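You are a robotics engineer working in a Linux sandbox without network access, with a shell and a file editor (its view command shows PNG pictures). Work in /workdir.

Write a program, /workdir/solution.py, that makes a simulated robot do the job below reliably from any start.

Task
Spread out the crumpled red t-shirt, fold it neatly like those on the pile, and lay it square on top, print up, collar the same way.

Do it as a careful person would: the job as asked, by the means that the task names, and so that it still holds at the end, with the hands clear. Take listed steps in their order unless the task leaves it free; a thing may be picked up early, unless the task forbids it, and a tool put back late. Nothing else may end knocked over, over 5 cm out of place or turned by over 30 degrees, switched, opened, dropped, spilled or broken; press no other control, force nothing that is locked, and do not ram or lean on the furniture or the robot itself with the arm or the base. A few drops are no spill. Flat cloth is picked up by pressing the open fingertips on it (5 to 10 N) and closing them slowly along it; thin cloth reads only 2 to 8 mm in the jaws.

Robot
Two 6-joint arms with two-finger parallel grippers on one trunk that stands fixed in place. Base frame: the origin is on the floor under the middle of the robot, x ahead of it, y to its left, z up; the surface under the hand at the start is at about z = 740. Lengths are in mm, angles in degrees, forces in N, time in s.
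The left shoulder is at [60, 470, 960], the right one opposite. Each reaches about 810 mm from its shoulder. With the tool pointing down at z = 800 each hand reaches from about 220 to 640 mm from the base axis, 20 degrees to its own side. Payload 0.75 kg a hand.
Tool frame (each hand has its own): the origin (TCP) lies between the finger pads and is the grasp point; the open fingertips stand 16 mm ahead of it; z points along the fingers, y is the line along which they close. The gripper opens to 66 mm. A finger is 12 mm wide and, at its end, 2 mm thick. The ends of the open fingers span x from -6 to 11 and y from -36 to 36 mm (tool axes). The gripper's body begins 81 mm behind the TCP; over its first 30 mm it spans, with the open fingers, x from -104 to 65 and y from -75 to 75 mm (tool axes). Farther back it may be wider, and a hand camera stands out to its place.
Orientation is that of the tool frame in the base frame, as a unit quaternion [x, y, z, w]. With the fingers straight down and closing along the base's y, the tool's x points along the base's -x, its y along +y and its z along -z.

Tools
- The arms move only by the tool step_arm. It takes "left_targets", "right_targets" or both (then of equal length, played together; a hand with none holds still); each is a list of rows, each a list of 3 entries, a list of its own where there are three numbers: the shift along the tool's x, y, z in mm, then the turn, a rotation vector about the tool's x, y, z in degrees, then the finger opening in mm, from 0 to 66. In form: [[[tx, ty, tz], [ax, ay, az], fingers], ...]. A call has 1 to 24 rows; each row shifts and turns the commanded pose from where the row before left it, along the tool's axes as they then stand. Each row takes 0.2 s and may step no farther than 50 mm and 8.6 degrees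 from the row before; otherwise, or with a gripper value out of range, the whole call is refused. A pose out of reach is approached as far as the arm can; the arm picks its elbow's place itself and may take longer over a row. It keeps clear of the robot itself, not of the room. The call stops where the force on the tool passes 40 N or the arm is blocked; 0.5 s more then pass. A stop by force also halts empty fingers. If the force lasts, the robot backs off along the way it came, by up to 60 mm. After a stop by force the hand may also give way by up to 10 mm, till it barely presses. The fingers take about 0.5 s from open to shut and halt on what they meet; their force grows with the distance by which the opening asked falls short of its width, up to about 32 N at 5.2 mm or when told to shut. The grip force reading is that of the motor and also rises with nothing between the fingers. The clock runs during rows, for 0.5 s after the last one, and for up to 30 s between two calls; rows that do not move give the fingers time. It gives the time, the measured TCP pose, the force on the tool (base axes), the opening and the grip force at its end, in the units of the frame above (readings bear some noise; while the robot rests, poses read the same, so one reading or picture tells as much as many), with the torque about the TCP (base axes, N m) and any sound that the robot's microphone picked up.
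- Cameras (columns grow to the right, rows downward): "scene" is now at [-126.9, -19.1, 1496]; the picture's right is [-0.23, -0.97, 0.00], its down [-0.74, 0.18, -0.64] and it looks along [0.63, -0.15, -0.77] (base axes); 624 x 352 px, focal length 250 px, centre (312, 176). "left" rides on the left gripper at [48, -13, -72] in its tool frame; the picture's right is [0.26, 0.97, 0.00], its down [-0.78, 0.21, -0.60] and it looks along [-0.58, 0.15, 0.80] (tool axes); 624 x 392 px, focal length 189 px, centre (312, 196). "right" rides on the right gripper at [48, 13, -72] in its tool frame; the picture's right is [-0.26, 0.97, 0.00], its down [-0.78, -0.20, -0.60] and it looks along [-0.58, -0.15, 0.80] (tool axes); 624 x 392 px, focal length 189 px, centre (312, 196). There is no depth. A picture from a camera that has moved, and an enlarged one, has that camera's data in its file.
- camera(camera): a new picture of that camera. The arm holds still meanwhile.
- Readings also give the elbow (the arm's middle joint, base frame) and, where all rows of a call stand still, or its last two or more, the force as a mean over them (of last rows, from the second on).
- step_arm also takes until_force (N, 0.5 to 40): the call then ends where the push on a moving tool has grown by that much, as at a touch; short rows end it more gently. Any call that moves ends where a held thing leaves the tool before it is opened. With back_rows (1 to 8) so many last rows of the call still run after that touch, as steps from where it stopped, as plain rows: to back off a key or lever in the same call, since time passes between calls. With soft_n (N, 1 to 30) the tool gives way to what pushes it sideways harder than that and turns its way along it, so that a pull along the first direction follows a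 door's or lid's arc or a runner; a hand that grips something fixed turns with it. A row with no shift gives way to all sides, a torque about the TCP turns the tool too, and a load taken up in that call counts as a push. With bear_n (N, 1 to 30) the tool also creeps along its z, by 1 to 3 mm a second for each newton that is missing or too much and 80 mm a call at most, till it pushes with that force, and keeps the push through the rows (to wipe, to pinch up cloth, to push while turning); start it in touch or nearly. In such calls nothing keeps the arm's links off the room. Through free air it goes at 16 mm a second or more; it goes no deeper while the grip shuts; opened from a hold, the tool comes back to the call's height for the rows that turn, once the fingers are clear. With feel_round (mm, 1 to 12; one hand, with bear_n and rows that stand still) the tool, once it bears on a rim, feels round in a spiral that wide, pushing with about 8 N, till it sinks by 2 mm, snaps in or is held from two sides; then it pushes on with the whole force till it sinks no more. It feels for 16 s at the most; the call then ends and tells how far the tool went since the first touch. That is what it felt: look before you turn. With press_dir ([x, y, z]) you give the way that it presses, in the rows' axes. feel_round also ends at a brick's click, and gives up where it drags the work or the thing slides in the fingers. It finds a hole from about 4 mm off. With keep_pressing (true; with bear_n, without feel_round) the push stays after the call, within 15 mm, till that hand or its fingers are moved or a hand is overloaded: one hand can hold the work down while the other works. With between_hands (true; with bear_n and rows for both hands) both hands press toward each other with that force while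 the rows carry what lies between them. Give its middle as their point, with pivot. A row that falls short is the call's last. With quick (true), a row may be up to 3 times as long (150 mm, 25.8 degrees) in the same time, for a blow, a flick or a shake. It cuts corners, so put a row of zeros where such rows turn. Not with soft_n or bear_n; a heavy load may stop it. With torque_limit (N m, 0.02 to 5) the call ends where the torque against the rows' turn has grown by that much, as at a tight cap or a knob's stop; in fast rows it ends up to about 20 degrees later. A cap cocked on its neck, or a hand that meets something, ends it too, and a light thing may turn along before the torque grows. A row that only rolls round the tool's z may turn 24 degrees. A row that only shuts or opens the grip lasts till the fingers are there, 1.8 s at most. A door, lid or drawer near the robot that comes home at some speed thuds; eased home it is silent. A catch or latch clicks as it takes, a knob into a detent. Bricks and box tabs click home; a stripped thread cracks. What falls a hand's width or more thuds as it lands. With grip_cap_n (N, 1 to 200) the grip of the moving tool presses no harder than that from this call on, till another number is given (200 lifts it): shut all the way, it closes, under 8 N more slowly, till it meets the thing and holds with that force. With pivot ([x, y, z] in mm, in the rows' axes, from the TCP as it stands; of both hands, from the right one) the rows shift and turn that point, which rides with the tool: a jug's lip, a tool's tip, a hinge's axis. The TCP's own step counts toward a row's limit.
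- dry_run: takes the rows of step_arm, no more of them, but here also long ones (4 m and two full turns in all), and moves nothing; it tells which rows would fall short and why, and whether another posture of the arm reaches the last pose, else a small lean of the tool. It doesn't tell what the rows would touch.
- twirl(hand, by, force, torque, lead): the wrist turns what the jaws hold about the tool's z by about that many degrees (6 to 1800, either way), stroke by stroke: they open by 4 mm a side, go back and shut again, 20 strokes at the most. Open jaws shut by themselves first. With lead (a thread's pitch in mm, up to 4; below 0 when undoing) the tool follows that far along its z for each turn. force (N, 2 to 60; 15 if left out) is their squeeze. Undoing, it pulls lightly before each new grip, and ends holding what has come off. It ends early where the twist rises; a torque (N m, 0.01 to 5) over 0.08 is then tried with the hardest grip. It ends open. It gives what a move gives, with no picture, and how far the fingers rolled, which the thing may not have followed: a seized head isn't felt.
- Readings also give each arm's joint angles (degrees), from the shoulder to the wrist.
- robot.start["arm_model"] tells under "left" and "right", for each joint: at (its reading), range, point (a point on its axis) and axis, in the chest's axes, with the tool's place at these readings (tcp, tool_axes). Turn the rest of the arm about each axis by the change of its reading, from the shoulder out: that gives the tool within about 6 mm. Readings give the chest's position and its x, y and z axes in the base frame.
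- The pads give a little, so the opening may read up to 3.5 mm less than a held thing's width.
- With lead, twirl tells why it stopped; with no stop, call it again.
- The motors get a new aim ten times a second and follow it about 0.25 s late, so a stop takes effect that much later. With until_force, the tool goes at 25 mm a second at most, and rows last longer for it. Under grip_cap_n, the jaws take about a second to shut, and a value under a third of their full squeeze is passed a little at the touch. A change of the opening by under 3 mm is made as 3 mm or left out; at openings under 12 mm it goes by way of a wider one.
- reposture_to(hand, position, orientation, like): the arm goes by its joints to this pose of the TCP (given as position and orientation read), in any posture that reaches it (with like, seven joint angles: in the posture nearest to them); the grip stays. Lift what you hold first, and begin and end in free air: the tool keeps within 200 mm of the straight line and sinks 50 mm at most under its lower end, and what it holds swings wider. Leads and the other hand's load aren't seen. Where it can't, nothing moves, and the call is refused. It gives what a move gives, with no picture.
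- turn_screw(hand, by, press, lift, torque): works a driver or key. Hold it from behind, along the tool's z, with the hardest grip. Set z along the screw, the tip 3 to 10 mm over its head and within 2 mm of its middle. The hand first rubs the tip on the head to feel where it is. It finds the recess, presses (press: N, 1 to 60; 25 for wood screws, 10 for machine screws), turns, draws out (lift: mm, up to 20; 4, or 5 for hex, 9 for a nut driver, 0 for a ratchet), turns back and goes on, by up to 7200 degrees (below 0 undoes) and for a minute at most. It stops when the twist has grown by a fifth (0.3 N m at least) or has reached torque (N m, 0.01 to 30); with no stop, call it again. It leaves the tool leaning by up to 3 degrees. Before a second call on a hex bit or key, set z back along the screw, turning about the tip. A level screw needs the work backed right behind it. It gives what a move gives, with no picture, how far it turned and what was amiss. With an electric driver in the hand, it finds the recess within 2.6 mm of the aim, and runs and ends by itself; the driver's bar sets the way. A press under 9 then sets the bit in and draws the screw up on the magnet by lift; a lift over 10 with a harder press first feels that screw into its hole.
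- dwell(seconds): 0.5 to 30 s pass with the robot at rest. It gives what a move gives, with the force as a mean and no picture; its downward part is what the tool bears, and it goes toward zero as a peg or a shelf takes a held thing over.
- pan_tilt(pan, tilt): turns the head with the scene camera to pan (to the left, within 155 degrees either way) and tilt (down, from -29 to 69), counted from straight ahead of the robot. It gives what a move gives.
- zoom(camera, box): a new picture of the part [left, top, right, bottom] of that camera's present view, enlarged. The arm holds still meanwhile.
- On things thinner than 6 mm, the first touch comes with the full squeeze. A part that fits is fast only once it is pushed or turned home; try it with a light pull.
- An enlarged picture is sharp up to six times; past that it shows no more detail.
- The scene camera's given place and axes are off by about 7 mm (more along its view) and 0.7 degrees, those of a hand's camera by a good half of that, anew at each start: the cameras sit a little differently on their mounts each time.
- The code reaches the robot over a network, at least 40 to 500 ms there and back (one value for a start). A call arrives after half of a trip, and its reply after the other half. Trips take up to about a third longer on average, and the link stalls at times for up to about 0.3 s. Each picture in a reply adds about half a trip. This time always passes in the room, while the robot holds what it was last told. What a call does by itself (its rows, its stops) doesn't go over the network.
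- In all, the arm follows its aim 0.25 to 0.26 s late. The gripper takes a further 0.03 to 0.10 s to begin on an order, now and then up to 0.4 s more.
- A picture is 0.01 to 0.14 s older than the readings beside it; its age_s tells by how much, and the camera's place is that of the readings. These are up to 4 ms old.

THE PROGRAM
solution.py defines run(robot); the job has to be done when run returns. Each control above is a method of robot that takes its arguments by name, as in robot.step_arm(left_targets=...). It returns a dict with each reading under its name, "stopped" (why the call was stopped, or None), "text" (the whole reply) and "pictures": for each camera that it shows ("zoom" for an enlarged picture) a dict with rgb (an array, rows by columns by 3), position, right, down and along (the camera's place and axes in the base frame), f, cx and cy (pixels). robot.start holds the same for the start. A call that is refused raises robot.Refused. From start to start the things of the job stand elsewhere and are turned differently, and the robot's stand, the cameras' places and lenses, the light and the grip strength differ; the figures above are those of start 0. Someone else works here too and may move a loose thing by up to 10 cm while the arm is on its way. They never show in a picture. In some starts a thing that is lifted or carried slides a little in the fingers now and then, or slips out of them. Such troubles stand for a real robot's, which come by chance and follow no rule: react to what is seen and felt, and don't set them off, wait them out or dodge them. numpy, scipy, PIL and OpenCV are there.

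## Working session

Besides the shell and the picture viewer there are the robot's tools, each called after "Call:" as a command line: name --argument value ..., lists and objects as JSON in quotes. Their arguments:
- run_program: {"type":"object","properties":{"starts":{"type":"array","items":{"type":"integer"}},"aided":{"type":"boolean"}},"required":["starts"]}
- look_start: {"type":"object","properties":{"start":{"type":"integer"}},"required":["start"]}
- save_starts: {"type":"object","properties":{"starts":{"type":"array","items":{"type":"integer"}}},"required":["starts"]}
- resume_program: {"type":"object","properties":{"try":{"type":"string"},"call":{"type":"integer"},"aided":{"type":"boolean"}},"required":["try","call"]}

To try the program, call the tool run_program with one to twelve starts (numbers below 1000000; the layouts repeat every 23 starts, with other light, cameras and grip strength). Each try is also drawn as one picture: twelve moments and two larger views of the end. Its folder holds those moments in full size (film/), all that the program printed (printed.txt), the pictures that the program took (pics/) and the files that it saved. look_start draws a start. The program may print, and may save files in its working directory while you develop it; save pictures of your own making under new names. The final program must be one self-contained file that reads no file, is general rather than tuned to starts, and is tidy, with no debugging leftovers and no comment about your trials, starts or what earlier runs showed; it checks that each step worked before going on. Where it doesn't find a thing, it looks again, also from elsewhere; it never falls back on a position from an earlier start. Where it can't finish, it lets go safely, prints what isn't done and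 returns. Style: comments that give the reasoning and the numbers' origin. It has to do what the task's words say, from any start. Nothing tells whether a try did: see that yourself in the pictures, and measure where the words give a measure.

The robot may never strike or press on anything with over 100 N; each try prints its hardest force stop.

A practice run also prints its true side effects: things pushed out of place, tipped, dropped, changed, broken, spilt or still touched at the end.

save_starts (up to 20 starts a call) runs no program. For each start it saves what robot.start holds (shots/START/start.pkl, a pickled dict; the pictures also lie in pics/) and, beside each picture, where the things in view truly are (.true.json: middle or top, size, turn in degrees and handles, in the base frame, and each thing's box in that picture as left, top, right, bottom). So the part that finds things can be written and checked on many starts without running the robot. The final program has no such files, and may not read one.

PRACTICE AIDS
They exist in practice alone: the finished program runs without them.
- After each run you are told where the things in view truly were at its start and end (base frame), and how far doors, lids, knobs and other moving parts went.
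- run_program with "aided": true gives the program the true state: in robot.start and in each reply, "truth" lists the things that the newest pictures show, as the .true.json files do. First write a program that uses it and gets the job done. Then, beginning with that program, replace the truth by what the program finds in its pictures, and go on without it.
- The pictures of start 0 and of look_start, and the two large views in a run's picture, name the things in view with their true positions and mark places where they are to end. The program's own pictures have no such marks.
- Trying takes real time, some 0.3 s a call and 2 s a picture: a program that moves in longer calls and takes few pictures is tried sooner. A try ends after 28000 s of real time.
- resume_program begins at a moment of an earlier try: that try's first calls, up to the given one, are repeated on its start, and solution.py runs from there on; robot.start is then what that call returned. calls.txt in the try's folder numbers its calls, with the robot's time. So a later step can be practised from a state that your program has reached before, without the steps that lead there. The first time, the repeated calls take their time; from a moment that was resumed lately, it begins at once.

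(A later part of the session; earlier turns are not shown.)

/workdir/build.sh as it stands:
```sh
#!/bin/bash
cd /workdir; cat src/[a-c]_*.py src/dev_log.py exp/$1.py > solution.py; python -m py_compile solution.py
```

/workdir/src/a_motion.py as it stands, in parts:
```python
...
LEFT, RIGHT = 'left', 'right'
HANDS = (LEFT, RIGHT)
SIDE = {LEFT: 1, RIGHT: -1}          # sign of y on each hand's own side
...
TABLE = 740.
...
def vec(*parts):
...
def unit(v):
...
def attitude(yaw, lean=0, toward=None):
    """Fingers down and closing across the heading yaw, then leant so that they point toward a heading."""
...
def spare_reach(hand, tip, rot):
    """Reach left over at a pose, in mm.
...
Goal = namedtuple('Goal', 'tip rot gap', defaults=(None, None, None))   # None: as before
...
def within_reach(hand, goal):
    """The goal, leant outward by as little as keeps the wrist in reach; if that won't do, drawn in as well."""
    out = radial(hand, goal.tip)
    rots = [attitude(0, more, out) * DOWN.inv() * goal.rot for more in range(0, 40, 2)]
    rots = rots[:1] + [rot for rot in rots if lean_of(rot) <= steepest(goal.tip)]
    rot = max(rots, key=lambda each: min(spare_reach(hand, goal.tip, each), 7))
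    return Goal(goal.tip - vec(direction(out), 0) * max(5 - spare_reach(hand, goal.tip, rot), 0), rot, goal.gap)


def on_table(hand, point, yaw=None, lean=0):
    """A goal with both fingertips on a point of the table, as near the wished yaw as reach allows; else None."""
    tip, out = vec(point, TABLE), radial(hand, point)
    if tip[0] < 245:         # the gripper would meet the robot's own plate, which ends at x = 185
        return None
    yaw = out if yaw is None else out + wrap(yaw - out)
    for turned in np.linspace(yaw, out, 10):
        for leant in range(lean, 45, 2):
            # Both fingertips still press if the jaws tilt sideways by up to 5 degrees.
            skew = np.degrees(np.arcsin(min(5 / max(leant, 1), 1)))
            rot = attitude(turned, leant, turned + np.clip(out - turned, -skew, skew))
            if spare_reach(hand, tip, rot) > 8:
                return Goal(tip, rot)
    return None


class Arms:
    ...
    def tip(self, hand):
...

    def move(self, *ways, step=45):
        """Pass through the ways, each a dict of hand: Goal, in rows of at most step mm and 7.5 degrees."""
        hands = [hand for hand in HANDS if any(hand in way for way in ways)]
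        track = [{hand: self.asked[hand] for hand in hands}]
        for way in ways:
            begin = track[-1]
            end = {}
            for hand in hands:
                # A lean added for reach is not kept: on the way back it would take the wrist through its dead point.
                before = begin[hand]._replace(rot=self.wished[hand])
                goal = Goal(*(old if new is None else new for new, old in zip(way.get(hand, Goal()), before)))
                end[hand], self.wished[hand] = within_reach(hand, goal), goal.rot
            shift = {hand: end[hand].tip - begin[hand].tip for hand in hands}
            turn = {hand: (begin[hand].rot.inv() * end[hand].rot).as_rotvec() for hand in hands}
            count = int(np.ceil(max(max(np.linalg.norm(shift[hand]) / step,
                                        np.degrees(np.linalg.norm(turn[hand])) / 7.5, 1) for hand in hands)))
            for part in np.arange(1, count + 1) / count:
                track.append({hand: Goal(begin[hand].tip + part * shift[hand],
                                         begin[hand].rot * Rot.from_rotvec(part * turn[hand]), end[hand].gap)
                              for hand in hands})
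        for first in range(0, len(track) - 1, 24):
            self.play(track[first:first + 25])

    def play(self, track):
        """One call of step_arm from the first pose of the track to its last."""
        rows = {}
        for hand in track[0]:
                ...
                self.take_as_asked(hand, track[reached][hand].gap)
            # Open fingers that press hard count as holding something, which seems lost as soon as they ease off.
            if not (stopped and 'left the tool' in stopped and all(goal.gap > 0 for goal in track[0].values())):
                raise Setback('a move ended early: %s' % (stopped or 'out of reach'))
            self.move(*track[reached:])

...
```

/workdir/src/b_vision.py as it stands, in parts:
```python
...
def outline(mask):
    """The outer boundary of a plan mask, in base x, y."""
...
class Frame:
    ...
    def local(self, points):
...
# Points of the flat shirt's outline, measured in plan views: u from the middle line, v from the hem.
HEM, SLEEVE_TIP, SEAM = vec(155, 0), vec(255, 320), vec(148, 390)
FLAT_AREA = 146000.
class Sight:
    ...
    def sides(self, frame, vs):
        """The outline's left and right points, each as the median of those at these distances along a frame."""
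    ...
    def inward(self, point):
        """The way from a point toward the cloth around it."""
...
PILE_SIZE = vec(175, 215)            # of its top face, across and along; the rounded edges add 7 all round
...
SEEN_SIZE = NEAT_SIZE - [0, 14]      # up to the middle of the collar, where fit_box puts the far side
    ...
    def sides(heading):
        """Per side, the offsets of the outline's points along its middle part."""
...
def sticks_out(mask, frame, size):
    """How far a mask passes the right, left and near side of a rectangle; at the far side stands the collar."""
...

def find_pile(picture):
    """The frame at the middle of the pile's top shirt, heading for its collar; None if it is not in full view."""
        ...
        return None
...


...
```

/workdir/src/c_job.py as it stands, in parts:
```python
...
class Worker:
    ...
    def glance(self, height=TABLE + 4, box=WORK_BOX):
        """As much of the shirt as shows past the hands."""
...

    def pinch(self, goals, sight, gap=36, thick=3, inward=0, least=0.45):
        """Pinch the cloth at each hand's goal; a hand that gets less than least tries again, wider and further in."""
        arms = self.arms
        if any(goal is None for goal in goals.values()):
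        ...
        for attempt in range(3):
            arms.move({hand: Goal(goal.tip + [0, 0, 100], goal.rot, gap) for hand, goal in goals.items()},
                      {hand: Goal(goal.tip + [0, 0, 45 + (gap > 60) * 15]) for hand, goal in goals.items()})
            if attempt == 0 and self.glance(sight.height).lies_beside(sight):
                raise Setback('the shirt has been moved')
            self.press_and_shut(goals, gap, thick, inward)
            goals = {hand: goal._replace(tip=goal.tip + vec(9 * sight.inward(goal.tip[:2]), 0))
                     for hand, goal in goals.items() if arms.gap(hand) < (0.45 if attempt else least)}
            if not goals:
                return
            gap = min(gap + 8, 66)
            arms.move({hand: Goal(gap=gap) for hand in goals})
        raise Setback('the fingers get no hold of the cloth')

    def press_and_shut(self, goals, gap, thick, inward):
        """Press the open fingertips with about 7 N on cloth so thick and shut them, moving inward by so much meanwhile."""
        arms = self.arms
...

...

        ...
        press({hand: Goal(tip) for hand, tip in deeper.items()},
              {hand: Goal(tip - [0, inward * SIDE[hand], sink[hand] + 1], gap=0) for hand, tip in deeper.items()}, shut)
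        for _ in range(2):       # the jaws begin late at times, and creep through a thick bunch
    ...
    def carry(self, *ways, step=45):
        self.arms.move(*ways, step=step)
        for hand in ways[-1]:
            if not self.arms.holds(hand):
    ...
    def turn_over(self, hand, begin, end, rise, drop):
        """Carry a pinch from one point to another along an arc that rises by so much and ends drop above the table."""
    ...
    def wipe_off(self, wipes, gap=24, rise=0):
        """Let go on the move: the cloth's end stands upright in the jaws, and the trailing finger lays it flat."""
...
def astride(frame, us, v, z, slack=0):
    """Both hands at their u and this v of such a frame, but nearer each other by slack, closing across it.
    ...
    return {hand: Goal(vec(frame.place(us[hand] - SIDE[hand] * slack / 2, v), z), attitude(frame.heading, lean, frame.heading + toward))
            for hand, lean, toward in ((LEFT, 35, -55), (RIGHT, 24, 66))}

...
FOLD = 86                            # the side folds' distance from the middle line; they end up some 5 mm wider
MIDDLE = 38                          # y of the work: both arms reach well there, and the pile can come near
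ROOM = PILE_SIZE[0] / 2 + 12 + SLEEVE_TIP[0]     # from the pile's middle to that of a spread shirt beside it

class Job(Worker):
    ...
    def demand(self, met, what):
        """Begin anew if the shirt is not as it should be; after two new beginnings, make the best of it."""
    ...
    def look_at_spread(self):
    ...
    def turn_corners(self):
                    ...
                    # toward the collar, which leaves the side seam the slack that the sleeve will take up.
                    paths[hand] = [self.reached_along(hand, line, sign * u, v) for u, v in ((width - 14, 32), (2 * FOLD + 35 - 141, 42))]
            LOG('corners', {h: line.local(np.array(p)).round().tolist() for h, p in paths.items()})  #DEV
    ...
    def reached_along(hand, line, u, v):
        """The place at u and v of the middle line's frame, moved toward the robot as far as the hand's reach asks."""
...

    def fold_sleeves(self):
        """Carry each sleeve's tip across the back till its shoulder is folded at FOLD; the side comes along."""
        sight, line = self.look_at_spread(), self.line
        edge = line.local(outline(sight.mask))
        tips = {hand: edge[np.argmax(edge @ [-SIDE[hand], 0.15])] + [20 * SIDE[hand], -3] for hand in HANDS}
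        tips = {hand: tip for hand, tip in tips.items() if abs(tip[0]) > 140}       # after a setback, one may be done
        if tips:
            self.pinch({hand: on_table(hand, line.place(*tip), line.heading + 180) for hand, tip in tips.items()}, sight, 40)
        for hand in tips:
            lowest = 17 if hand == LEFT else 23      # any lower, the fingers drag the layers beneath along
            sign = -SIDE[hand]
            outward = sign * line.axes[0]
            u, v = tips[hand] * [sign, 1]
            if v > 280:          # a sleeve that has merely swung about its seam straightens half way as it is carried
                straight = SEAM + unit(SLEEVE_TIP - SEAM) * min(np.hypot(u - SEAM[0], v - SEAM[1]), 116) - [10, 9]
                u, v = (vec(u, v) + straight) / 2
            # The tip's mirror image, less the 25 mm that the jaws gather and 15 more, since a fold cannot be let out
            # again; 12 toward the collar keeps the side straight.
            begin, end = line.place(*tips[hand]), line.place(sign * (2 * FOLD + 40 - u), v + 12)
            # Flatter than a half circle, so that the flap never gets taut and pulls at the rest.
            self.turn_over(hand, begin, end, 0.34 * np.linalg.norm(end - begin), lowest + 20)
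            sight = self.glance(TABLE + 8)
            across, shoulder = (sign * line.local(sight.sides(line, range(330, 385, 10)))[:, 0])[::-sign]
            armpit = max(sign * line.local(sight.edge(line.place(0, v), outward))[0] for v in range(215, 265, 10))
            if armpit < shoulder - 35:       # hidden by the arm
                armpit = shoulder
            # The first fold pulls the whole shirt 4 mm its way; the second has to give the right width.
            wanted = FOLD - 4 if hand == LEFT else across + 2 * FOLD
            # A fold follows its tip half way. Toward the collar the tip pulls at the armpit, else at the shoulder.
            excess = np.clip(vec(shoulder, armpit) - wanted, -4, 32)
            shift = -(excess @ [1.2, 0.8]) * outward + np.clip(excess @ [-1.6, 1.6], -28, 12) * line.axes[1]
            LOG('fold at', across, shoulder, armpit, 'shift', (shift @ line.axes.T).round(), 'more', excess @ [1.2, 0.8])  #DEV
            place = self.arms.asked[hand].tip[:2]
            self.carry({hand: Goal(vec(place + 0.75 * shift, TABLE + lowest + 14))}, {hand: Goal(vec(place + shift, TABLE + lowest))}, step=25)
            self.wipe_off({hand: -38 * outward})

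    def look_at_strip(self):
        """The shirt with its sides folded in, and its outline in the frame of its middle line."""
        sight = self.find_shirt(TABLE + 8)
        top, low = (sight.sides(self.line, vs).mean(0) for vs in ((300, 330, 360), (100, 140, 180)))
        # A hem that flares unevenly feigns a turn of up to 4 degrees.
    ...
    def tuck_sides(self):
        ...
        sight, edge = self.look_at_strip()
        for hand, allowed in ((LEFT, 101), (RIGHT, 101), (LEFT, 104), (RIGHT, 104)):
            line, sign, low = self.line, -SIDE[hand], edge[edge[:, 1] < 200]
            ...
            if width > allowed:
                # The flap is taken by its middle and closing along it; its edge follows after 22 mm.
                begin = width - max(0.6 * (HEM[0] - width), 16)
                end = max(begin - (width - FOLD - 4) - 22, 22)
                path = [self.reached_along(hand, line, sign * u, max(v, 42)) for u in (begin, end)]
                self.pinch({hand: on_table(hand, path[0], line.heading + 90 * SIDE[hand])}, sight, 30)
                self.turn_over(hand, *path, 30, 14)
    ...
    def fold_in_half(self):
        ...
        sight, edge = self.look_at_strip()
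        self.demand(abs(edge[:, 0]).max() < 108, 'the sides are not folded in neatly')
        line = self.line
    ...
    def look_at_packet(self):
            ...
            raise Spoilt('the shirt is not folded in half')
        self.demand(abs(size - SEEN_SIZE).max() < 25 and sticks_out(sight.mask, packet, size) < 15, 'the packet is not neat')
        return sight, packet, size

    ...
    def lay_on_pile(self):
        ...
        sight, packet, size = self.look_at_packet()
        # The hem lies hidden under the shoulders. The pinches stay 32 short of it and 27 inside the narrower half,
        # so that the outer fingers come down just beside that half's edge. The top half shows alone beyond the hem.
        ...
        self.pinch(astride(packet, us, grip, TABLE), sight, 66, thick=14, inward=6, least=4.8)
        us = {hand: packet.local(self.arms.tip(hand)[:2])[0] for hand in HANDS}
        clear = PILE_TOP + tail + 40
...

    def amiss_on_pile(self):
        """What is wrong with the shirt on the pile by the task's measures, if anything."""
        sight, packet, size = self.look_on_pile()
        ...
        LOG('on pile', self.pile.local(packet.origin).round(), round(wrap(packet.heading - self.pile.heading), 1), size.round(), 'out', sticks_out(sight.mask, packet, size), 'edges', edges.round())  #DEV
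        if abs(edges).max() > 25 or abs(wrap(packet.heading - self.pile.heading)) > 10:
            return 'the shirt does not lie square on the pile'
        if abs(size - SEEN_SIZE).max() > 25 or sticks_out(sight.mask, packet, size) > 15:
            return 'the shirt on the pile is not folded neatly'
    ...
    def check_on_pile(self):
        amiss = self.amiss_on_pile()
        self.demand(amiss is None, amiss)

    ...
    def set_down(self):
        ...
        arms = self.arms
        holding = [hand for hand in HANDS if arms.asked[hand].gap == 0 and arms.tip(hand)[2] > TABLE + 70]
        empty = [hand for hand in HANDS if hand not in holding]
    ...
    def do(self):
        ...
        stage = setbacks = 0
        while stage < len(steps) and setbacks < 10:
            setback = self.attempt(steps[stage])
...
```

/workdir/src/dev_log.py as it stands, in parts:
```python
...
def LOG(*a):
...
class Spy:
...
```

```bash
cd /workdir; cp -r src exp/src_055; python - <<'EOF'
import re
def sub(path, old, new):
    s=open(path).read(); assert s.count(old)==1,(s.count(old),old); open(path,'w').write(s.replace(old,new))
M,J='src/a_motion.py','src/c_job.py'
sub(M,"""    \"\"\"The goal, leant outward by as little as keeps the wrist in reach; if that won't do, drawn in as well.\"\"\"
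""","""    \"\"\"The goal, leant outward by as little as keeps the wrist in reach; if that won't do, drawn in as well.

    Some reach is kept in hand, because a joint that comes to its stop reads as a force on the tool.
    \"\"\"
""")
sub(M,"min(spare_reach(hand, goal.tip, each), 7))","min(spare_reach(hand, goal.tip, each), 14))")
sub(M,"""        for leant in range(lean, 45, 2):
            # Both fingertips still press if the jaws tilt sideways by up to 5 degrees.
            skew = np.degrees(np.arcsin(min(5 / max(leant, 1), 1)))
            rot = attitude(turned, leant, turned + np.clip(out - turned, -skew, skew))
            if spare_reach(hand, tip, rot) > 8:
                return Goal(tip, rot)
""","""        # Both fingertips still press if the jaws tilt sideways by up to 5 degrees.
        skews = {leant: np.degrees(np.arcsin(5 / max(leant, 5))) for leant in range(lean, 45, 2)}
        rots = [attitude(turned, leant, turned + np.clip(out - turned, -skew, skew)) for leant, skew in skews.items()]
        rot = max(rots, key=lambda each: min(spare_reach(hand, tip, each), 22))
        if spare_reach(hand, tip, rot) > 8:
            return Goal(tip, rot)
""")
sub(M,"""    def move(self, *ways, step=45):
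        \"\"\"Pass through the ways, each a dict of hand: Goal, in rows of at most step mm and 7.5 degrees.\"\"\"
""","""    def move(self, *ways, step=45, insist=False):
        \"\"\"Pass through the ways, each a dict of hand: Goal, in rows of at most step mm and 7.5 degrees.

        With insist, a move that ends early is taken up once more.
        \"\"\"
""")
sub(M,"self.play(track[first:first + 25])","self.play(track[first:first + 25], insist)")
sub(M,"def play(self, track):","def play(self, track, insist):")
sub(M,"""            # Open fingers that press hard count as holding something, which seems lost as soon as they ease off.
            if not (stopped and 'left the tool' in stopped and all(goal.gap > 0 for goal in track[0].values())):
                raise""","""            if stopped and 'left the tool' in stopped:
                # Open fingers that press hard count as holding something, which seems lost as soon as they ease off.
                insist = all(goal.gap > 0 for goal in track[0].values())
            if not insist:
                raise""")
# pinch
sub(J,"""    def pinch(self, goals, sight, gap=36, thick=3, inward=0, least=0.45):
        \"\"\"Pinch the cloth at each hand's goal; a hand that gets less than least tries again, wider and further in.\"\"\"
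""","""    def pinch(self, goals, sight, gap=36, thick=3, sweeps=None, least=0.45):
        \"\"\"Pinch the cloth at each hand's goal; a hand that gets less than least tries again, wider and further in.

        With sweeps, each hand moves so far toward the other while its fingers shut.
        \"\"\"
""")
sub(J,"""            arms.move({hand: Goal(goal.tip + [0, 0, 100], goal.rot, gap) for hand, goal in goals.items()},
                      {hand: Goal(goal.tip + [0, 0, 45 + (gap > 60) * 15]) for hand, goal in goals.items()})
""","""            arms.move({hand: Goal(goal.tip + [0, 0, 100], goal.rot, gap) for hand, goal in goals.items()},
                      {hand: Goal(goal.tip + [0, 0, 45 + (gap > 60) * 15]) for hand, goal in goals.items()}, insist=True)
""")
sub(J,"""            self.press_and_shut(goals, gap, thick, inward)
            goals = {hand: goal._replace(tip=goal.tip + vec(9 * sight.inward(goal.tip[:2]), 0))
                     for hand, goal in goals.items() if arms.gap(hand) < (0.45 if attempt else least)}
            if not goals:
                return
            gap = min(gap + 8, 66)
            arms.move({hand: Goal(gap=gap) for hand in goals})
""","""            self.press_and_shut(goals, gap, thick, sweeps or dict.fromkeys(goals, 0))
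            goals = {hand: goal for hand, goal in goals.items() if arms.gap(hand) < (least if attempt < 2 else 0.45)}
            if not goals:
                return
            if sweeps:
                sweeps = {hand: sweeps[hand] + 7 for hand in goals}
            else:
                goals = {hand: goal._replace(tip=goal.tip + vec(9 * sight.inward(goal.tip[:2]), 0)) for hand, goal in goals.items()}
            gap = min(gap + 8, 66)
            arms.move({hand: Goal(arms.asked[hand].tip + [0, 0, 14], gap=gap) for hand in goals})
""")
sub(J,"""    def press_and_shut(self, goals, gap, thick, inward):
        \"\"\"Press the open fingertips with about 7 N on cloth so thick and shut them, moving inward by so much meanwhile.\"\"\"""",
"""    def press_and_shut(self, goals, gap, thick, sweeps):
        \"\"\"Press the open fingertips with about 7 N on cloth so thick, and shut them.\"\"\"""")
sub(J,"[0, inward * SIDE[hand], sink[hand] + 1]","[0, sweeps[hand] * SIDE[hand], sink[hand] + 1]")
sub(J,"""        self.arms.move(*ways, step=step)
        for hand in ways[-1]:""","""        self.arms.move(*ways, step=step, insist=True)    # nothing is in the way of a carry, so a stop is a false alarm
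        for hand in ways[-1]:""")
sub(J,"(RIGHT, 24, 66))}","(RIGHT, 29, 50))}")
sub(J,"(2 * FOLD + 35 - 141, 42)","(2 * FOLD + 32 - 141, 42)")
# sleeves one at a time
s=open(J).read()
a=s.index("    def fold_sleeves(self):"); b=s.index("    def look_at_strip(self):")
s=s[:a]+'''    def fold_sleeves(self):
        for hand in HANDS:
            self.fold_sleeve(hand)

    def fold_sleeve(self, hand):
        """Carry the sleeve's tip across the back till its shoulder is folded at FOLD; the side comes along."""
        sight, line, sign = self.look_at_spread(), self.line, -SIDE[hand]
        outward = sign * line.axes[0]
        edge = line.local(outline(sight.mask)) * [sign, 1]
        u, v = edge[np.argmax(edge @ [1, 0.15])] - [20, 3]
        if u < 140:              # folded already, before a setback
            return
        begin = line.place(sign * u, v)
        self.pinch({hand: on_table(hand, begin, line.heading + 180)}, sight, 40)
        if v > 280:              # a sleeve that has merely swung about its seam straightens half way as it is carried
            straight = SEAM + unit(SLEEVE_TIP - SEAM) * min(np.hypot(u - SEAM[0], v - SEAM[1]), 116) - [10, 9]
            u, v = (vec(u, v) + straight) / 2
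        # The tip's mirror image, less the 25 mm that the jaws gather and 15 more, since a fold cannot be let out
        # again; 12 toward the collar keeps the side straight.
        end = line.place(sign * (2 * FOLD + 40 - u), v + 12)
        lowest = 17 if hand == LEFT else 23      # any lower, the fingers drag the layers beneath along
        # Flatter than a half circle, so that the flap never gets taut and pulls at the rest.
        self.turn_over(hand, begin, end, 0.34 * np.linalg.norm(end - begin), lowest + 20)
        sight = self.glance(TABLE + 8)
        across, shoulder = (sign * line.local(sight.sides(line, range(330, 385, 10)))[:, 0])[::-sign]
        armpit = max(sign * line.local(sight.edge(line.place(0, v), outward))[0] for v in range(215, 265, 10))
        if armpit < shoulder - 35:       # hidden by the arm
            armpit = shoulder
        # The first fold pulls the whole shirt 4 mm its way; the second has to give the right width.
        wanted = FOLD - 4 if hand == LEFT else across + 2 * FOLD
        # A fold follows its tip half way. Toward the collar the tip pulls at the armpit, else at the shoulder.
        excess = np.clip(vec(shoulder, armpit) - wanted, -4, 32)
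        shift = -(excess @ [1.2, 0.8]) * outward + np.clip(excess @ [-1.6, 1.6], -28, 12) * line.axes[1]
        LOG('fold at', across, shoulder, armpit, 'shift', (shift @ line.axes.T).round(), 'more', excess @ [1.2, 0.8])  #DEV
        place = self.arms.asked[hand].tip[:2]
        self.carry({hand: Goal(vec(place + 0.75 * shift, TABLE + lowest + 14))},
                   {hand: Goal(vec(place + shift, TABLE + lowest))}, step=25)
        self.wipe_off({hand: -38 * outward})

'''+s[b:]
open(J,'w').write(s)
sub(J,"((LEFT, 101), (RIGHT, 101), (LEFT, 104), (RIGHT, 104))","((LEFT, 103), (RIGHT, 103), (LEFT, 108), (RIGHT, 108))")
sub(J,"""                # The flap is taken by its middle and closing along it; its edge follows after 22 mm.
                begin = width - max(0.6 * (HEM[0] - width), 16)
                end = max(begin - (width - FOLD - 4) - 22, 22)
                path = [self.reached_along(hand, line, sign * u, max(v, 42)) for u in (begin, end)]
""","""                # The flap may be narrow, so it is taken by its fold and closing along it; that follows after 12 mm.
                path = [self.reached_along(hand, line, sign * u, max(v, 42)) for u in (width - 13, FOLD + 4 - 13 - 12)]
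""")
sub(J,"abs(edge[:, 0]).max() < 108","abs(edge[:, 0]).max() < 118")
sub(J,"arms.tip(hand)[2] > TABLE + 70]","arms.tip(hand)[2] > TABLE + 135]")
# T pinch
s=open(J).read()
a=s.index("        # The hem lies hidden under the shoulders."); b=s.index("        us = {hand: packet.local(self.arms.tip(hand)[:2])[0]")
s=s[:a]+'''        # The hem lies hidden under the shoulders, and the pinches stay 32 short of it.
        u, v = self.hem_half.T
        grip = np.clip(min(v[abs(u - each) < 10].max(initial=0) for each in (-45, 45)) - 32, 0, size[1] / 2 - 45)
        tail = size[1] / 2 + grip
        outermost, tops = (abs(packet.local(sight.sides(packet, at + vec(-6, 0, 6)))[:, 0]) for at in (grip, size[1] / 2 - 30))
        us, sweeps = {}, {}
        for hand, outer, top in zip(HANDS, outermost, tops):
            # The outer finger, 30 from the jaws' middle, lands on the table 8 beside both halves and scoops them up;
            # the jaws meet 28 inside the narrower one.
            narrower = (SIDE[hand] * u)[(abs(v - grip) < 6) & (SIDE[hand] * u > 0)].min(initial=top + 4)
            us[hand] = SIDE[hand] * (outer + 8 - 30)
            sweeps[hand] = np.clip(abs(us[hand]) - max(narrower - 28, 46), 9, 30)
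        shape = packet.local(outline(sight.mask))[::2]
        LOG('tail', tail, 'grip', packet.place(0, grip), us, 'tops', tops, 'outer', outermost, 'sweeps', sweeps)  #DEV
        # All eight layers read over 6 mm; the top half alone, bunched in the jaws, reads up to 5.7.
        self.pinch(astride(packet, us, grip, TABLE), sight, 66, thick=8, sweeps=sweeps, least=5.9)
'''+s[b:]
open(J,'w').write(s)
sub(J,"""        self.demand(abs(size - SEEN_SIZE).max() < 25 and sticks_out(sight.mask, packet, size) < 15, 'the packet is not neat')
""","""        self.demand(is_neat(sight.mask, packet, size, DOUBT), 'the packet is not neat')
""")
sub(J,"""    def amiss_on_pile(self):
        \"\"\"What is wrong with the shirt on the pile by the task's measures, if anything.\"\"\"""","""    def amiss_on_pile(self, doubt=0):
        \"\"\"What is wrong with the shirt on the pile by the task's measures, if anything.\"\"\"""")
sub(J,"abs(edges).max() > 25 or","abs(edges).max() > 25 + doubt or")
sub(J,"if abs(size - SEEN_SIZE).max() > 25 or sticks_out(sight.mask, packet, size) > 15:","if not is_neat(sight.mask, packet, size, doubt):")
sub(J,"amiss = self.amiss_on_pile()\n","amiss = self.amiss_on_pile(DOUBT)\n")
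sub(J,"""ROOM = PILE_SIZE""","""DOUBT = 4                            # what a measure from a picture may be off by; no reason to begin anew
PATIENCE = 1300                      # seconds after which the job is given up: five times what it takes
ROOM = PILE_SIZE""")
sub(J,"while stage < len(steps) and setbacks < 10:","while stage < len(steps) and setbacks < 10 and self.arms.reading['clock'] < PATIENCE:")
sub('src/b_vision.py',"""def find_pile(picture):""",'''def is_neat(mask, frame, size, doubt):
    """Whether a folded shirt meets the task's measures: 25 mm in size, and 15 mm for what sticks out."""
    return abs(size - SEEN_SIZE).max() <= 25 + doubt and sticks_out(mask, frame, size) <= 15 + doubt


def find_pile(picture):''')
sub('src/b_vision.py',"HEM, SLEEVE_TIP, SEAM = vec(155, 0), vec(255, 320), vec(148, 390)","SLEEVE_TIP, SEAM = vec(255, 320), vec(148, 390)")
EOF
grep -n "HEM\b" src/*.py; cat tools/kin.py; cat exp/full.py
```

```text
import sys; sys.argv=['x','0']; sys.path.insert(0,'/workdir/tools')
exec(open('/workdir/tools/fake.py').read().replace("solution.run(Fake(int(sys.argv[1])))",""))
S=solution; from lib import load; import glob
def P(a): return load(glob.glob('/workdir/runs/'+a.replace(':','*/pics/')+'*.png')[0])
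class F(Fake):
    def zoom(s,**k):
        who=[]; fr=sys._getframe(1)
        while fr: who.append(fr.f_code.co_name); fr=fr.f_back
        return {'pictures':{'zoom':s.pile if 'look_at_pile' in who or who[3]=='lay_on_pile' or who[2]=='lay_on_pile' else s.pic}}
    def step_arm(s,**k):
        r=Fake.step_arm(s,**k)
        for h in S.HANDS: r[h+'_contact_force']=[0,0,10 if r[h+'_position'][2]<775 else 0]; r[h+'_grip_force']=30*(r[h+'_finger_gap']<3)
        return r
f=F(0); f.pic=P('038_start4:046'); f.pile=P('031:112'); j=S.Job(S.Spy(f)); j.near=236; j.middle=10; j.restarts=2; j.turn_head(); j.step_aside(); j.home=j.look_at_pile()
g=j.find_shirt(); m=g.find_seams(); print(m,j.lies_flat(g,False))
j.shake_out(g,"left",j.nearest_reached('left',g,np.array([400.,100]))); j.lay_by_shoulders(g,m); f.pic=P('053_start37:059'); j.flat=j.find_shirt(); j.lies_flat(j.flat,True); print(j.attempt(j.turn_corners)); f.pic=P('053_start37:076'); j.turn_corners(); j.fold_sleeves(); f.pic=P('052_start37:124'); j.tuck_sides(); f.pic=P('031:090'); j.look_at_packet=lambda o=j.look_at_packet:(setattr(f,"pic",P("031:113")),o())[1]; j.fold_in_half(); j.fetch_pile(); j.lay_on_pile()
f.pic=f.pile=P('031:135'); j.finish(); j.take_off_pile()
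print(open('log.txt').read())
def run(robot):
    robot=Spy(robot); j=Job(robot); j.restarts=2
    try: j.do()
    except SystemError as e: print(e)
```

```bash
cd /workdir; cat > exp/full.py <<'EOF'
def run(robot):
    robot=Spy(robot); robot.limit+=30; j=Job(robot); j.restarts=2
    try: j.do()
    except SystemError as e: print(e)
EOF
./build.sh full; cd /tmp; rm -f log.txt; python /workdir/tools/kin.py 2>&1 | cut -c1-200 | tail -130
```

```text
67 t=115.7 real=0 step_arm step_aside<let_go | l [300, 470, 980] F[0, 0, 0] gap 40.0/0 w[0, 94, 52] | r [300, -470, 980] F[0, 0, 0] gap 40.0/0 w[0, 90, 52]
68 t= real=0 zoom zoom<search
corners {}
69 t= real=0 zoom zoom<search
70 t=118.0 real=0 step_arm pinch<fold_sleeve | l [392, 262, 785] F[0, 0, 0] gap 40.0/0 w[0, 94, 52]
71 t= real=0 zoom zoom<glance
72 t=119.1 real=0 step_arm press<press_and_shut | l [392, 262, 742] F[0, 0, 10] gap 40.0/0 w[0, 94, 52]
73 t=120.4 real=0 step_arm press<press_and_shut | l [392, 262, 741] F[0, 0, 10] gap 2.3/30 w[0, 94, 52]
74 t=123.5 real=0 step_arm carry<turn_over | l [384, 12, 777] F[0, 0, 0] gap 2.3/30 w[0, 94, 52]
75 t= real=0 zoom zoom<glance
fold at -174.0 188.0 212.99999999999997 shift [64.  0.] more 64.0
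76 t=124.8 real=0 step_arm carry<fold_sleeve | l [389, -52, 757] F[0, 0, 10] gap 2.3/30 w[0, 94, 52]
77 t=126.5 real=0 step_arm wipe_off<fold_sleeve | l [392, -94, 797] F[0, 0, 0] gap 24.0/0 w[0, 94, 52]
78 t=130.2 real=0 step_arm step_aside<wipe_off | l [300, 470, 980] F[0, 0, 0] gap 40.0/0 w[0, 94, 52]
79 t= real=0 zoom zoom<search
80 t=132.9 real=0 step_arm pinch<fold_sleeve | r [420, -170, 785] F[0, 0, 0] gap 40.0/0 w[0, 90, 52]
81 t= real=0 zoom zoom<glance
82 t=134.0 real=0 step_arm press<press_and_shut | r [420, -170, 741] F[0, 0, 10] gap 40.0/0 w[0, 90, 52]
83 t=135.3 real=0 step_arm press<press_and_shut | r [420, -170, 740] F[0, 0, 10] gap 2.3/30 w[0, 90, 52]
84 t=138.2 real=0 step_arm carry<turn_over | r [379, 37, 783] F[0, 0, 0] gap 2.3/30 w[0, 90, 52]
85 t= real=0 zoom zoom<glance
fold at -188.0 174.0 185.00000000000003 shift [-64.  -0.] more 64.0
86 t=139.5 real=0 step_arm carry<fold_sleeve | r [374, 101, 763] F[0, 0, 0] gap 2.3/30 w[0, 90, 52]
87 t=141.2 real=0 step_arm wipe_off<fold_sleeve | r [371, 143, 803] F[0, 0, 0] gap 24.0/0 w[0, 90, 52]
88 t=145.1 real=0 step_arm step_aside<wipe_off | r [300, -470, 980] F[0, 0, 0] gap 40.0/0 w[0, 90, 52]
89 t= real=0 zoom zoom<search
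   widths [(20, -83, 53), (75, -88, 82), (130, -90, 120), (185, -88, 104), (240, -87, 86), (295, -88, 89), (350, -87, 90), (405, -82, 82)]
strip [694.  40.] -179.0 length 431.0 top 90.0 all 121.0
side left 90.6628647846125 128.54488790971976
side right 121.30696819411874 132.12118585155693
90 t=148.8 real=0 step_arm pinch<tuck_sides | r [564, -71, 785] F[0, 0, 0] gap 30.0/0 w[0, 90, 52]
91 t= real=0 zoom zoom<glance
92 t=149.9 real=0 step_arm press<press_and_shut | r [564, -71, 740] F[0, 0, 10] gap 30.0/0 w[0, 90, 52]
93 t=151.2 real=0 step_arm press<press_and_shut | r [564, -71, 738] F[0, 0, 10] gap 2.3/30 w[0, 90, 52]
94 t=153.1 real=0 step_arm carry<turn_over | r [563, -28, 754] F[0, 0, 10] gap 2.3/30 w[0, 90, 52]
95 t=154.8 real=0 step_arm wipe_off<tuck_sides | r [563, -28, 794] F[0, 0, 0] gap 24.0/0 w[0, 90, 52]
96 t=158.7 real=0 step_arm step_aside<wipe_off | r [300, -470, 980] F[0, 0, 0] gap 40.0/0 w[0, 90, 52]
97 t= real=0 zoom zoom<search
   widths [(20, -84, 52), (75, -89, 82), (130, -90, 119), (185, -89, 103), (240, -88, 85), (295, -89, 88), (350, -88, 89), (405, -82, 81)]
strip [694.  39.] -179.0 length 431.0 top 89.0 all 121.0
side left 91.40971855564567 128.54072305936876
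side right 120.56011442308557 132.11702100120593
98 t=162.4 real=0 step_arm pinch<tuck_sides | r [564, -71, 785] F[0, 0, 0] gap 30.0/0 w[0, 90, 52]
99 t= real=0 zoom zoom<glance
100 t=163.5 real=0 step_arm press<press_and_shut | r [564, -71, 740] F[0, 0, 10] gap 30.0/0 w[0, 90, 52]
101 t=164.8 real=0 step_arm press<press_and_shut | r [564, -71, 738] F[0, 0, 10] gap 2.3/30 w[0, 90, 52]
102 t=166.7 real=0 step_arm carry<turn_over | r [563, -28, 754] F[0, 0, 10] gap 2.3/30 w[0, 90, 52]
103 t=168.4 real=0 step_arm wipe_off<tuck_sides | r [563, -28, 794] F[0, 0, 0] gap 24.0/0 w[0, 90, 52]
104 t=172.3 real=0 step_arm step_aside<wipe_off | r [300, -470, 980] F[0, 0, 0] gap 40.0/0 w[0, 90, 52]
105 t= real=0 zoom zoom<search
   widths [(20, -84, 52), (75, -89, 81), (130, -91, 119), (185, -89, 103), (240, -88, 85), (295, -89, 88), (350, -88, 89), (405, -83, 81)]
strip [694.  39.] -179.0 length 431.0 top 89.0 all 120.0
106 t= real=0 zoom zoom<search
   widths [(20, -90, 75), (75, -91, 84), (130, -90, 89), (185, -89, 91), (240, -88, 90), (295, -90, 91), (350, -91, 92), (405, 0, 76)]
strip [651.  43.] -179.0 length 408.0 top 92.0 all 92.0
demand the sides are not folded in neatly True
107 t=177.0 real=0 step_arm pinch<fold_in_half | l [274, 112, 785] F[0, 0, 0] gap 35.0/0 w[0, 94, 52] | r [263, -39, 785] F[0, 0, 0] gap 35.0/0 w[0, 90, 52]
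108 t= real=0 zoom zoom<glance
109 t=178.1 real=0 step_arm press<press_and_shut | l [274, 112, 754] F[0, 0, 10] gap 35.0/0 w[0, 94, 52] | r [263, -39, 754] F[0, 0, 10] gap 35.0/0 w[0, 90, 52]
110 t=179.4 real=0 step_arm press<press_and_shut | l [274, 112, 752] F[0, 0, 10] gap 2.3/30 w[0, 94, 52] | r [263, -39, 751] F[0, 0, 10] gap 2.3/30 w[0, 90, 52]
111 t=180.9 real=0 step_arm carry<fold_in_half | l [221, 104, 865] F[0, 0, 0] gap 2.3/30 w[0, 94, 52] | r [224, -33, 865] F[0, 0, 0] gap 2.3/30 w[0, 90, 52]
112 t= real=0 zoom zoom<glance
length back 45.98622489811123 hem [652.3477347   42.57678422] end [663.34616943  42.76234684] heading 0.9665872553155452 0.9665872553155452
113 t=182.4 real=0 step_arm carry<steer | l [332, 112, 858] F[0, 0, 0] gap 2.3/30 w[0, 94, 52] | r [334, -38, 858] F[0, 0, 0] gap 2.3/30 w[0, 90, 52]
114 t=184.1 real=0 step_arm carry<steer | l [492, 115, 866] F[0, 0, 0] gap 2.3/30 w[0, 94, 52] | r [495, -35, 866] F[0, 0, 0] gap 2.3/30 w[0, 90, 52]
115 t=185.4 real=0 step_arm carry<steer | l [596, 116, 862] F[0, 0, 0] gap 2.3/30 w[0, 94, 52] | r [599, -33, 862] F[0, 0, 0] gap 2.3/30 w[0, 90, 52]
116 t=186.5 real=0 step_arm carry<steer | l [628, 117, 825] F[0, 0, 0] gap 2.3/30 w[0, 94, 52] | r [631, -33, 825] F[0, 0, 0] gap 2.3/30 w[0, 90, 52]
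117 t=187.6 real=0 step_arm carry<steer | l [649, 117, 790] F[0, 0, 0] gap 2.3/30 w[0, 94, 52] | r [652, -32, 790] F[0, 0, 0] gap 2.3/30 w[0, 90, 52]
118 t=188.5 real=0 step_arm carry<steer | l [662, 118, 761] F[0, 0, 10] gap 2.3/30 w[0, 94, 52] | r [649, -32, 761] F[0, 0, 10] gap 2.3/30 w[0, 90, 52]
119 t=190.4 real=0 step_arm wipe_off<fold_in_half | l [704, 125, 801] F[0, 0, 0] gap 24.0/0 w[0, 94, 52] | r [688, -40, 801] F[0, 0, 0] gap 24.0/0 w[0, 90, 52]
120 t=194.3 real=0 step_arm step_aside<wipe_off | l [300, 470, 980] F[0, 0, 0] gap 40.0/0 w[0, 94, 52] | r [300, -470, 980] F[0, 0, 0] gap 40.0/0 w[0, 90, 52]
121 t= real=0 zoom zoom<search
packet [572.  41.] 6.5 [179. 218.] out 4.054456108692293 print 3688.0
demand the packet is not neat True
122 t= real=0 zoom zoom<search
packet [572.  41.] 6.5 [179. 218.] out 4.054456108692293 print 3688.0
demand the packet is not neat True
123 t= real=0 zoom zoom<search
pile at [ 349. -222.] 12
124 t= real=0 zoom zoom<search
packet [572.  41.] 6.5 [179. 218.] out 4.054456108692293 print 3688.0
demand the packet is not neat True
tail 156.52596328043688 grip [618.72188425  46.75911977] {'left': np.float64(66.31587247515334), 'right': np.float64(-66.0)} tops [72.68412752 80.        ] outer [88.31587248 88.        ] sweeps {'lef
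125 t=197.8 real=0 step_arm pinch<lay_on_pile | l [611, 113, 800] F[0, 0, 0] gap 66.0/0 w[0, 94, 52] | r [626, -19, 800] F[0, 0, 0] gap 66.0/0 w[0, 90, 52]
126 t= real=0 zoom zoom<glance
127 t=198.9 real=0 step_arm press<press_and_shut | l [611, 113, 759] F[0, 0, 10] gap 66.0/0 w[0, 94, 52] | r [626, -19, 754] F[0, 0, 10] gap 66.0/0 w[0, 90, 52]
128 t=200.2 real=0 step_arm press<press_and_shut | l [611, 95, 743] F[0, 0, 10] gap 2.3/30 w[0, 94, 52] | r [616, -12, 741] F[0, 0, 10] gap 2.3/30 w[0, 90, 52]
129 t=201.1 real=0 step_arm pinch<lay_on_pile | l [611, 95, 757] F[0, 0, 10] gap 66.0/0 w[0, 94, 52] | r [616, -12, 755] F[0, 0, 10] gap 66.0/0 w[0, 90, 52]
130 t=202.4 real=0 step_arm pinch<lay_on_pile | l [611, 113, 800] F[0, 0, 0] gap 66.0/0 w[0, 94, 52] | r [626, -19, 800] F[0, 0, 0] gap 66.0/0 w[0, 90, 52]
131 t=203.5 real=0 step_arm press<press_and_shut | l [611, 113, 759] F[0, 0, 10] gap 66.0/0 w[0, 94, 52] | r [626, -19, 754] F[0, 0, 10] gap 66.0/0 w[0, 90, 52]
132 t=205.0 real=0 step_arm press<press_and_shut | l [611, 88, 743] F[0, 0, 10] gap 2.3/30 w[0, 94, 52] | r [613, -8, 741] F[0, 0, 10] gap 2.3/30 w[0, 90, 52]
133 t=205.9 real=0 step_arm pinch<lay_on_pile | l [611, 88, 757] F[0, 0, 10] gap 66.0/0 w[0, 94, 52] | r [613, -8, 755] F[0, 0, 10] gap 66.0/0 w[0, 90, 52]
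134 t=207.2 real=0 step_arm pinch<lay_on_pile | l [611, 113, 800] F[0, 0, 0] gap 66.0/0 w[0, 94, 52] | r [626, -19, 800] F[0, 0, 0] gap 66.0/0 w[0, 90, 52]
135 t=208.3 real=0 step_arm press<press_and_shut | l [611, 113, 759] F[0, 0, 10] gap 66.0/0 w[0, 94, 52] | r [626, -19, 754] F[0, 0, 10] gap 66.0/0 w[0, 90, 52]
136 t=209.8 real=0 step_arm press<press_and_shut | l [611, 81, 743] F[0, 0, 10] gap 2.3/30 w[0, 94, 52] | r [610, -4, 741] F[0, 0, 10] gap 2.3/30 w[0, 90, 52]
137 t=212.7 real=0 step_arm carry<lay_on_pile | l [526, 67, 999] F[0, 0, 0] gap 2.3/30 w[0, 94, 52] | r [534, -8, 999] F[0, 0, 0] gap 2.3/30 w[0, 90, 52]
138 t= real=0 zoom zoom<lay_on_pile
pile at [ 349. -222.] 12
139 t=216.2 real=0 step_arm carry<steer | l [238, -212, 999] F[0, 0, 0] gap 2.3/30 w[0, 94, 52] | r [254, -289, 999] F[0, 0, 0] gap 2.3/30 w[0, 90, 52]
140 t=217.3 real=0 step_arm carry<steer | l [245, -210, 959] F[0, 0, 0] gap 2.3/30 w[0, 94, 52] | r [261, -287, 959] F[0, 0, 0] gap 2.3/30 w[0, 90, 52]
141 t=218.6 real=0 step_arm carry<steer | l [317, -194, 912] F[0, 0, 0] gap 2.3/30 w[0, 94, 52] | r [334, -274, 912] F[0, 0, 0] gap 2.3/30 w[0, 90, 52]
142 t=219.9 real=0 step_arm carry<steer | l [376, -180, 852] F[0, 0, 0] gap 2.3/30 w[0, 94, 52] | r [394, -262, 852] F[0, 0, 0] gap 2.3/30 w[0, 90, 52]
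143 t=221.0 real=0 step_arm carry<steer | l [386, -178, 820] F[0, 0, 0] gap 2.3/30 w[0, 94, 52] | r [403, -260, 820] F[0, 0, 0] gap 2.3/30 w[0, 90, 52]
144 t= real=0 zoom zoom<glance
misfit 8.0
trial 0 [-0.  4.] 0.0 miss 2.842170943040401e-14 at [array([35., 44., 18.]), array([-49.,  44.,  18.])] grip 47.364787180368026
145 t=222.7 real=0 step_arm wipe_off<lay_on_pile | l [377, -135, 868] F[0, 0, 0] gap 38.0/0 w[0, 94, 52] | r [412, -304, 868] F[0, 0, 0] gap 38.0/0 w[0, 90, 52]
146 t=226.6 real=0 step_arm step_aside<wipe_off | l [300, 470, 980] F[0, 0, 0] gap 40.0/0 w[0, 94, 52] | r [300, -470, 980] F[0, 0, 0] gap 40.0/0 w[0, 90, 52]
147 t= real=0 zoom zoom<search
on pile [ 4. 15.] 5.0 [192. 208.] out 4.528489348275926 edges [ 10.   4.  11. -13.]
148 t= real=0 zoom zoom<search
149 t=228.9 real=0 step_arm pinch<take_off_pile | r [452, -270, 847] F[0, 0, 0] gap 36.0/0 w[0, 90, 52]
150 t= real=0 zoom zoom<glance
151 t=230.0 real=0 step_arm press<press_and_shut | r [452, -270, 813] F[0, 0, 0] gap 36.0/0 w[0, 90, 52]
152 t=230.9 real=0 step_arm press<press_and_shut | r [452, -270, 806] F[0, 0, 0] gap 36.0/0 w[0, 90, 52]
153 t=231.8 real=0 step_arm press<press_and_shut | r [452, -270, 800] F[0, 0, 0] gap 36.0/0 w[0, 90, 52]
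154 t=232.7 real=0 step_arm press<press_and_shut | r [452, -270, 794] F[0, 0, 0] gap 36.0/0 w[0, 90, 52]
155 t=233.6 real=0 step_arm press<press_and_shut | r [452, -270, 787] F[0, 0, 0] gap 36.0/0 w[0, 90, 52]
156 t=234.5 real=0 step_arm press<press_and_shut | r [452, -270, 781] F[0, 0, 0] gap 36.0/0 w[0, 90, 52]
157 t=235.4 real=0 step_arm press<press_and_shut | r [452, -270, 775] F[0, 0, 0] gap 36.0/0 w[0, 90, 52]
158 t=236.7 real=0 step_arm press<press_and_shut | r [452, -270, 774] F[0, 0, 0] gap 2.3/30 w[0, 90, 52]
159 t=239.8 real=0 step_arm carry<take_off_pile | r [349, -222, 1272] F[0, 0, 0] gap 2.3/30 w[0, 90, 52]
160 t=240.7 real=0 step_arm let_go<set_down | l [300, 470, 980] F[0, 0, 0] gap 30.0/0 w[0, 94, 52]
161 t=242.4 real=0 step_arm step_aside<let_go | l [300, 470, 980] F[0, 0, 0] gap 40.0/0 w[0, 94, 52]
162 t=244.3 real=0 step_arm set_down<take_off_pile | r [400, 40, 1272] F[0, 0, 0] gap 2.3/30 w[0, 90, 52]
163 t=246.6 real=0 step_arm set_down<take_off_pile | r [480, 40, 940] F[0, 0, 0] gap 2.3/30 w[0, 90, 52]
164 t=248.3 real=0 step_arm set_down<take_off_pile | r [346, 40, 780] F[0, 0, 0] gap 2.3/30 w[0, 90, 52]
165 t=249.2 real=0 step_arm let_go<set_down | r [346, 40, 780] F[0, 0, 0] gap 30.0/0 w[0, 90, 52]
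166 t=252.9 real=0 step_arm step_aside<let_go | r [300, -470, 980] F[0, 0, 0] gap 40.0/0 w[0, 90, 52]
```

Call:
run_program --starts '[64,66]'

```text
start 64: the program ran to its end; ended at 244 s after 168 calls; force stops 0; side effects: none; picture: runs/056_start64/film.png
truly, at the start (base frame, mm): small red t-shirt middle [414.0, -15.0, 753.0], its own corners (two of the hem, then the upper outer ends) [[479.0, 110.0, 757.0], [337.0, -9.0, 741.0], [593.0, -14.0, 744.0], [436.0, -58.0, 756.0]], the middle of its top edge [437.0, -47.0, 750.0], 34% lying open; folded green t-shirt middle [420.0, -381.0, 792.0], turned -90.0 degrees; folded cream t-shirt middle [428.0, -375.0, 771.0], turned -89.0 degrees; folded green t-shirt middle [420.0, -383.0, 750.0], turned -91.0 degrees
truly, at the end (base frame, mm): small red t-shirt middle [411.0, -390.0, 819.0], its own corners (two of the hem, then the upper outer ends) [[487.0, -324.0, 811.0], [469.0, -410.0, 812.0], [420.0, -371.0, 820.0], [400.0, -397.0, 820.0]], the middle of its top edge [523.0, -387.0, 804.0], 27% lying open; folded green t-shirt middle [430.0, -388.0, 792.0], turned -90.0 degrees; folded cream t-shirt middle [439.0, -387.0, 771.0], turned -89.0 degrees; folded green t-shirt middle [435.0, -388.0, 750.0], turned -90.0 degrees; low laundry basket middle [690.0, 470.0, 777.0], turned -87.0 degrees
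The shirt lies folded on the pile.

start 66: the program ran to its end; ended at 356 s after 163 calls; force stops 0; side effects: none; picture: runs/056_start66/film.png
truly, at the start (base frame, mm): small red t-shirt middle [487.0, 174.0, 753.0], its own corners (two of the hem, then the upper outer ends) [[558.0, 296.0, 757.0], [411.0, 184.0, 741.0], [666.0, 167.0, 744.0], [507.0, 129.0, 756.0]], the middle of its top edge [508.0, 141.0, 750.0], 34% lying open; folded green t-shirt middle [470.0, -281.0, 792.0], turned -90.0 degrees; folded cream t-shirt middle [478.0, -275.0, 771.0], turned -89.0 degrees; folded green t-shirt middle [470.0, -283.0, 750.0], turned -91.0 degrees
truly, at the end (base frame, mm): small red t-shirt middle [446.0, 42.0, 746.0], its own corners (two of the hem, then the upper outer ends) [[647.0, 219.0, 752.0], [674.0, -86.0, 742.0], [371.0, -157.0, 741.0], [325.0, 251.0, 744.0]], the middle of its top edge [355.0, 15.0, 742.0], 83% lying open; folded cream t-shirt middle [471.0, -322.0, 771.0], turned -90.0 degrees; folded green t-shirt middle [465.0, -326.0, 792.0], turned -91.0 degrees; folded green t-shirt middle [467.0, -323.0, 750.0], turned -93.0 degrees
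spread_out: the shirt does not come to lie flat
dev time limit
```

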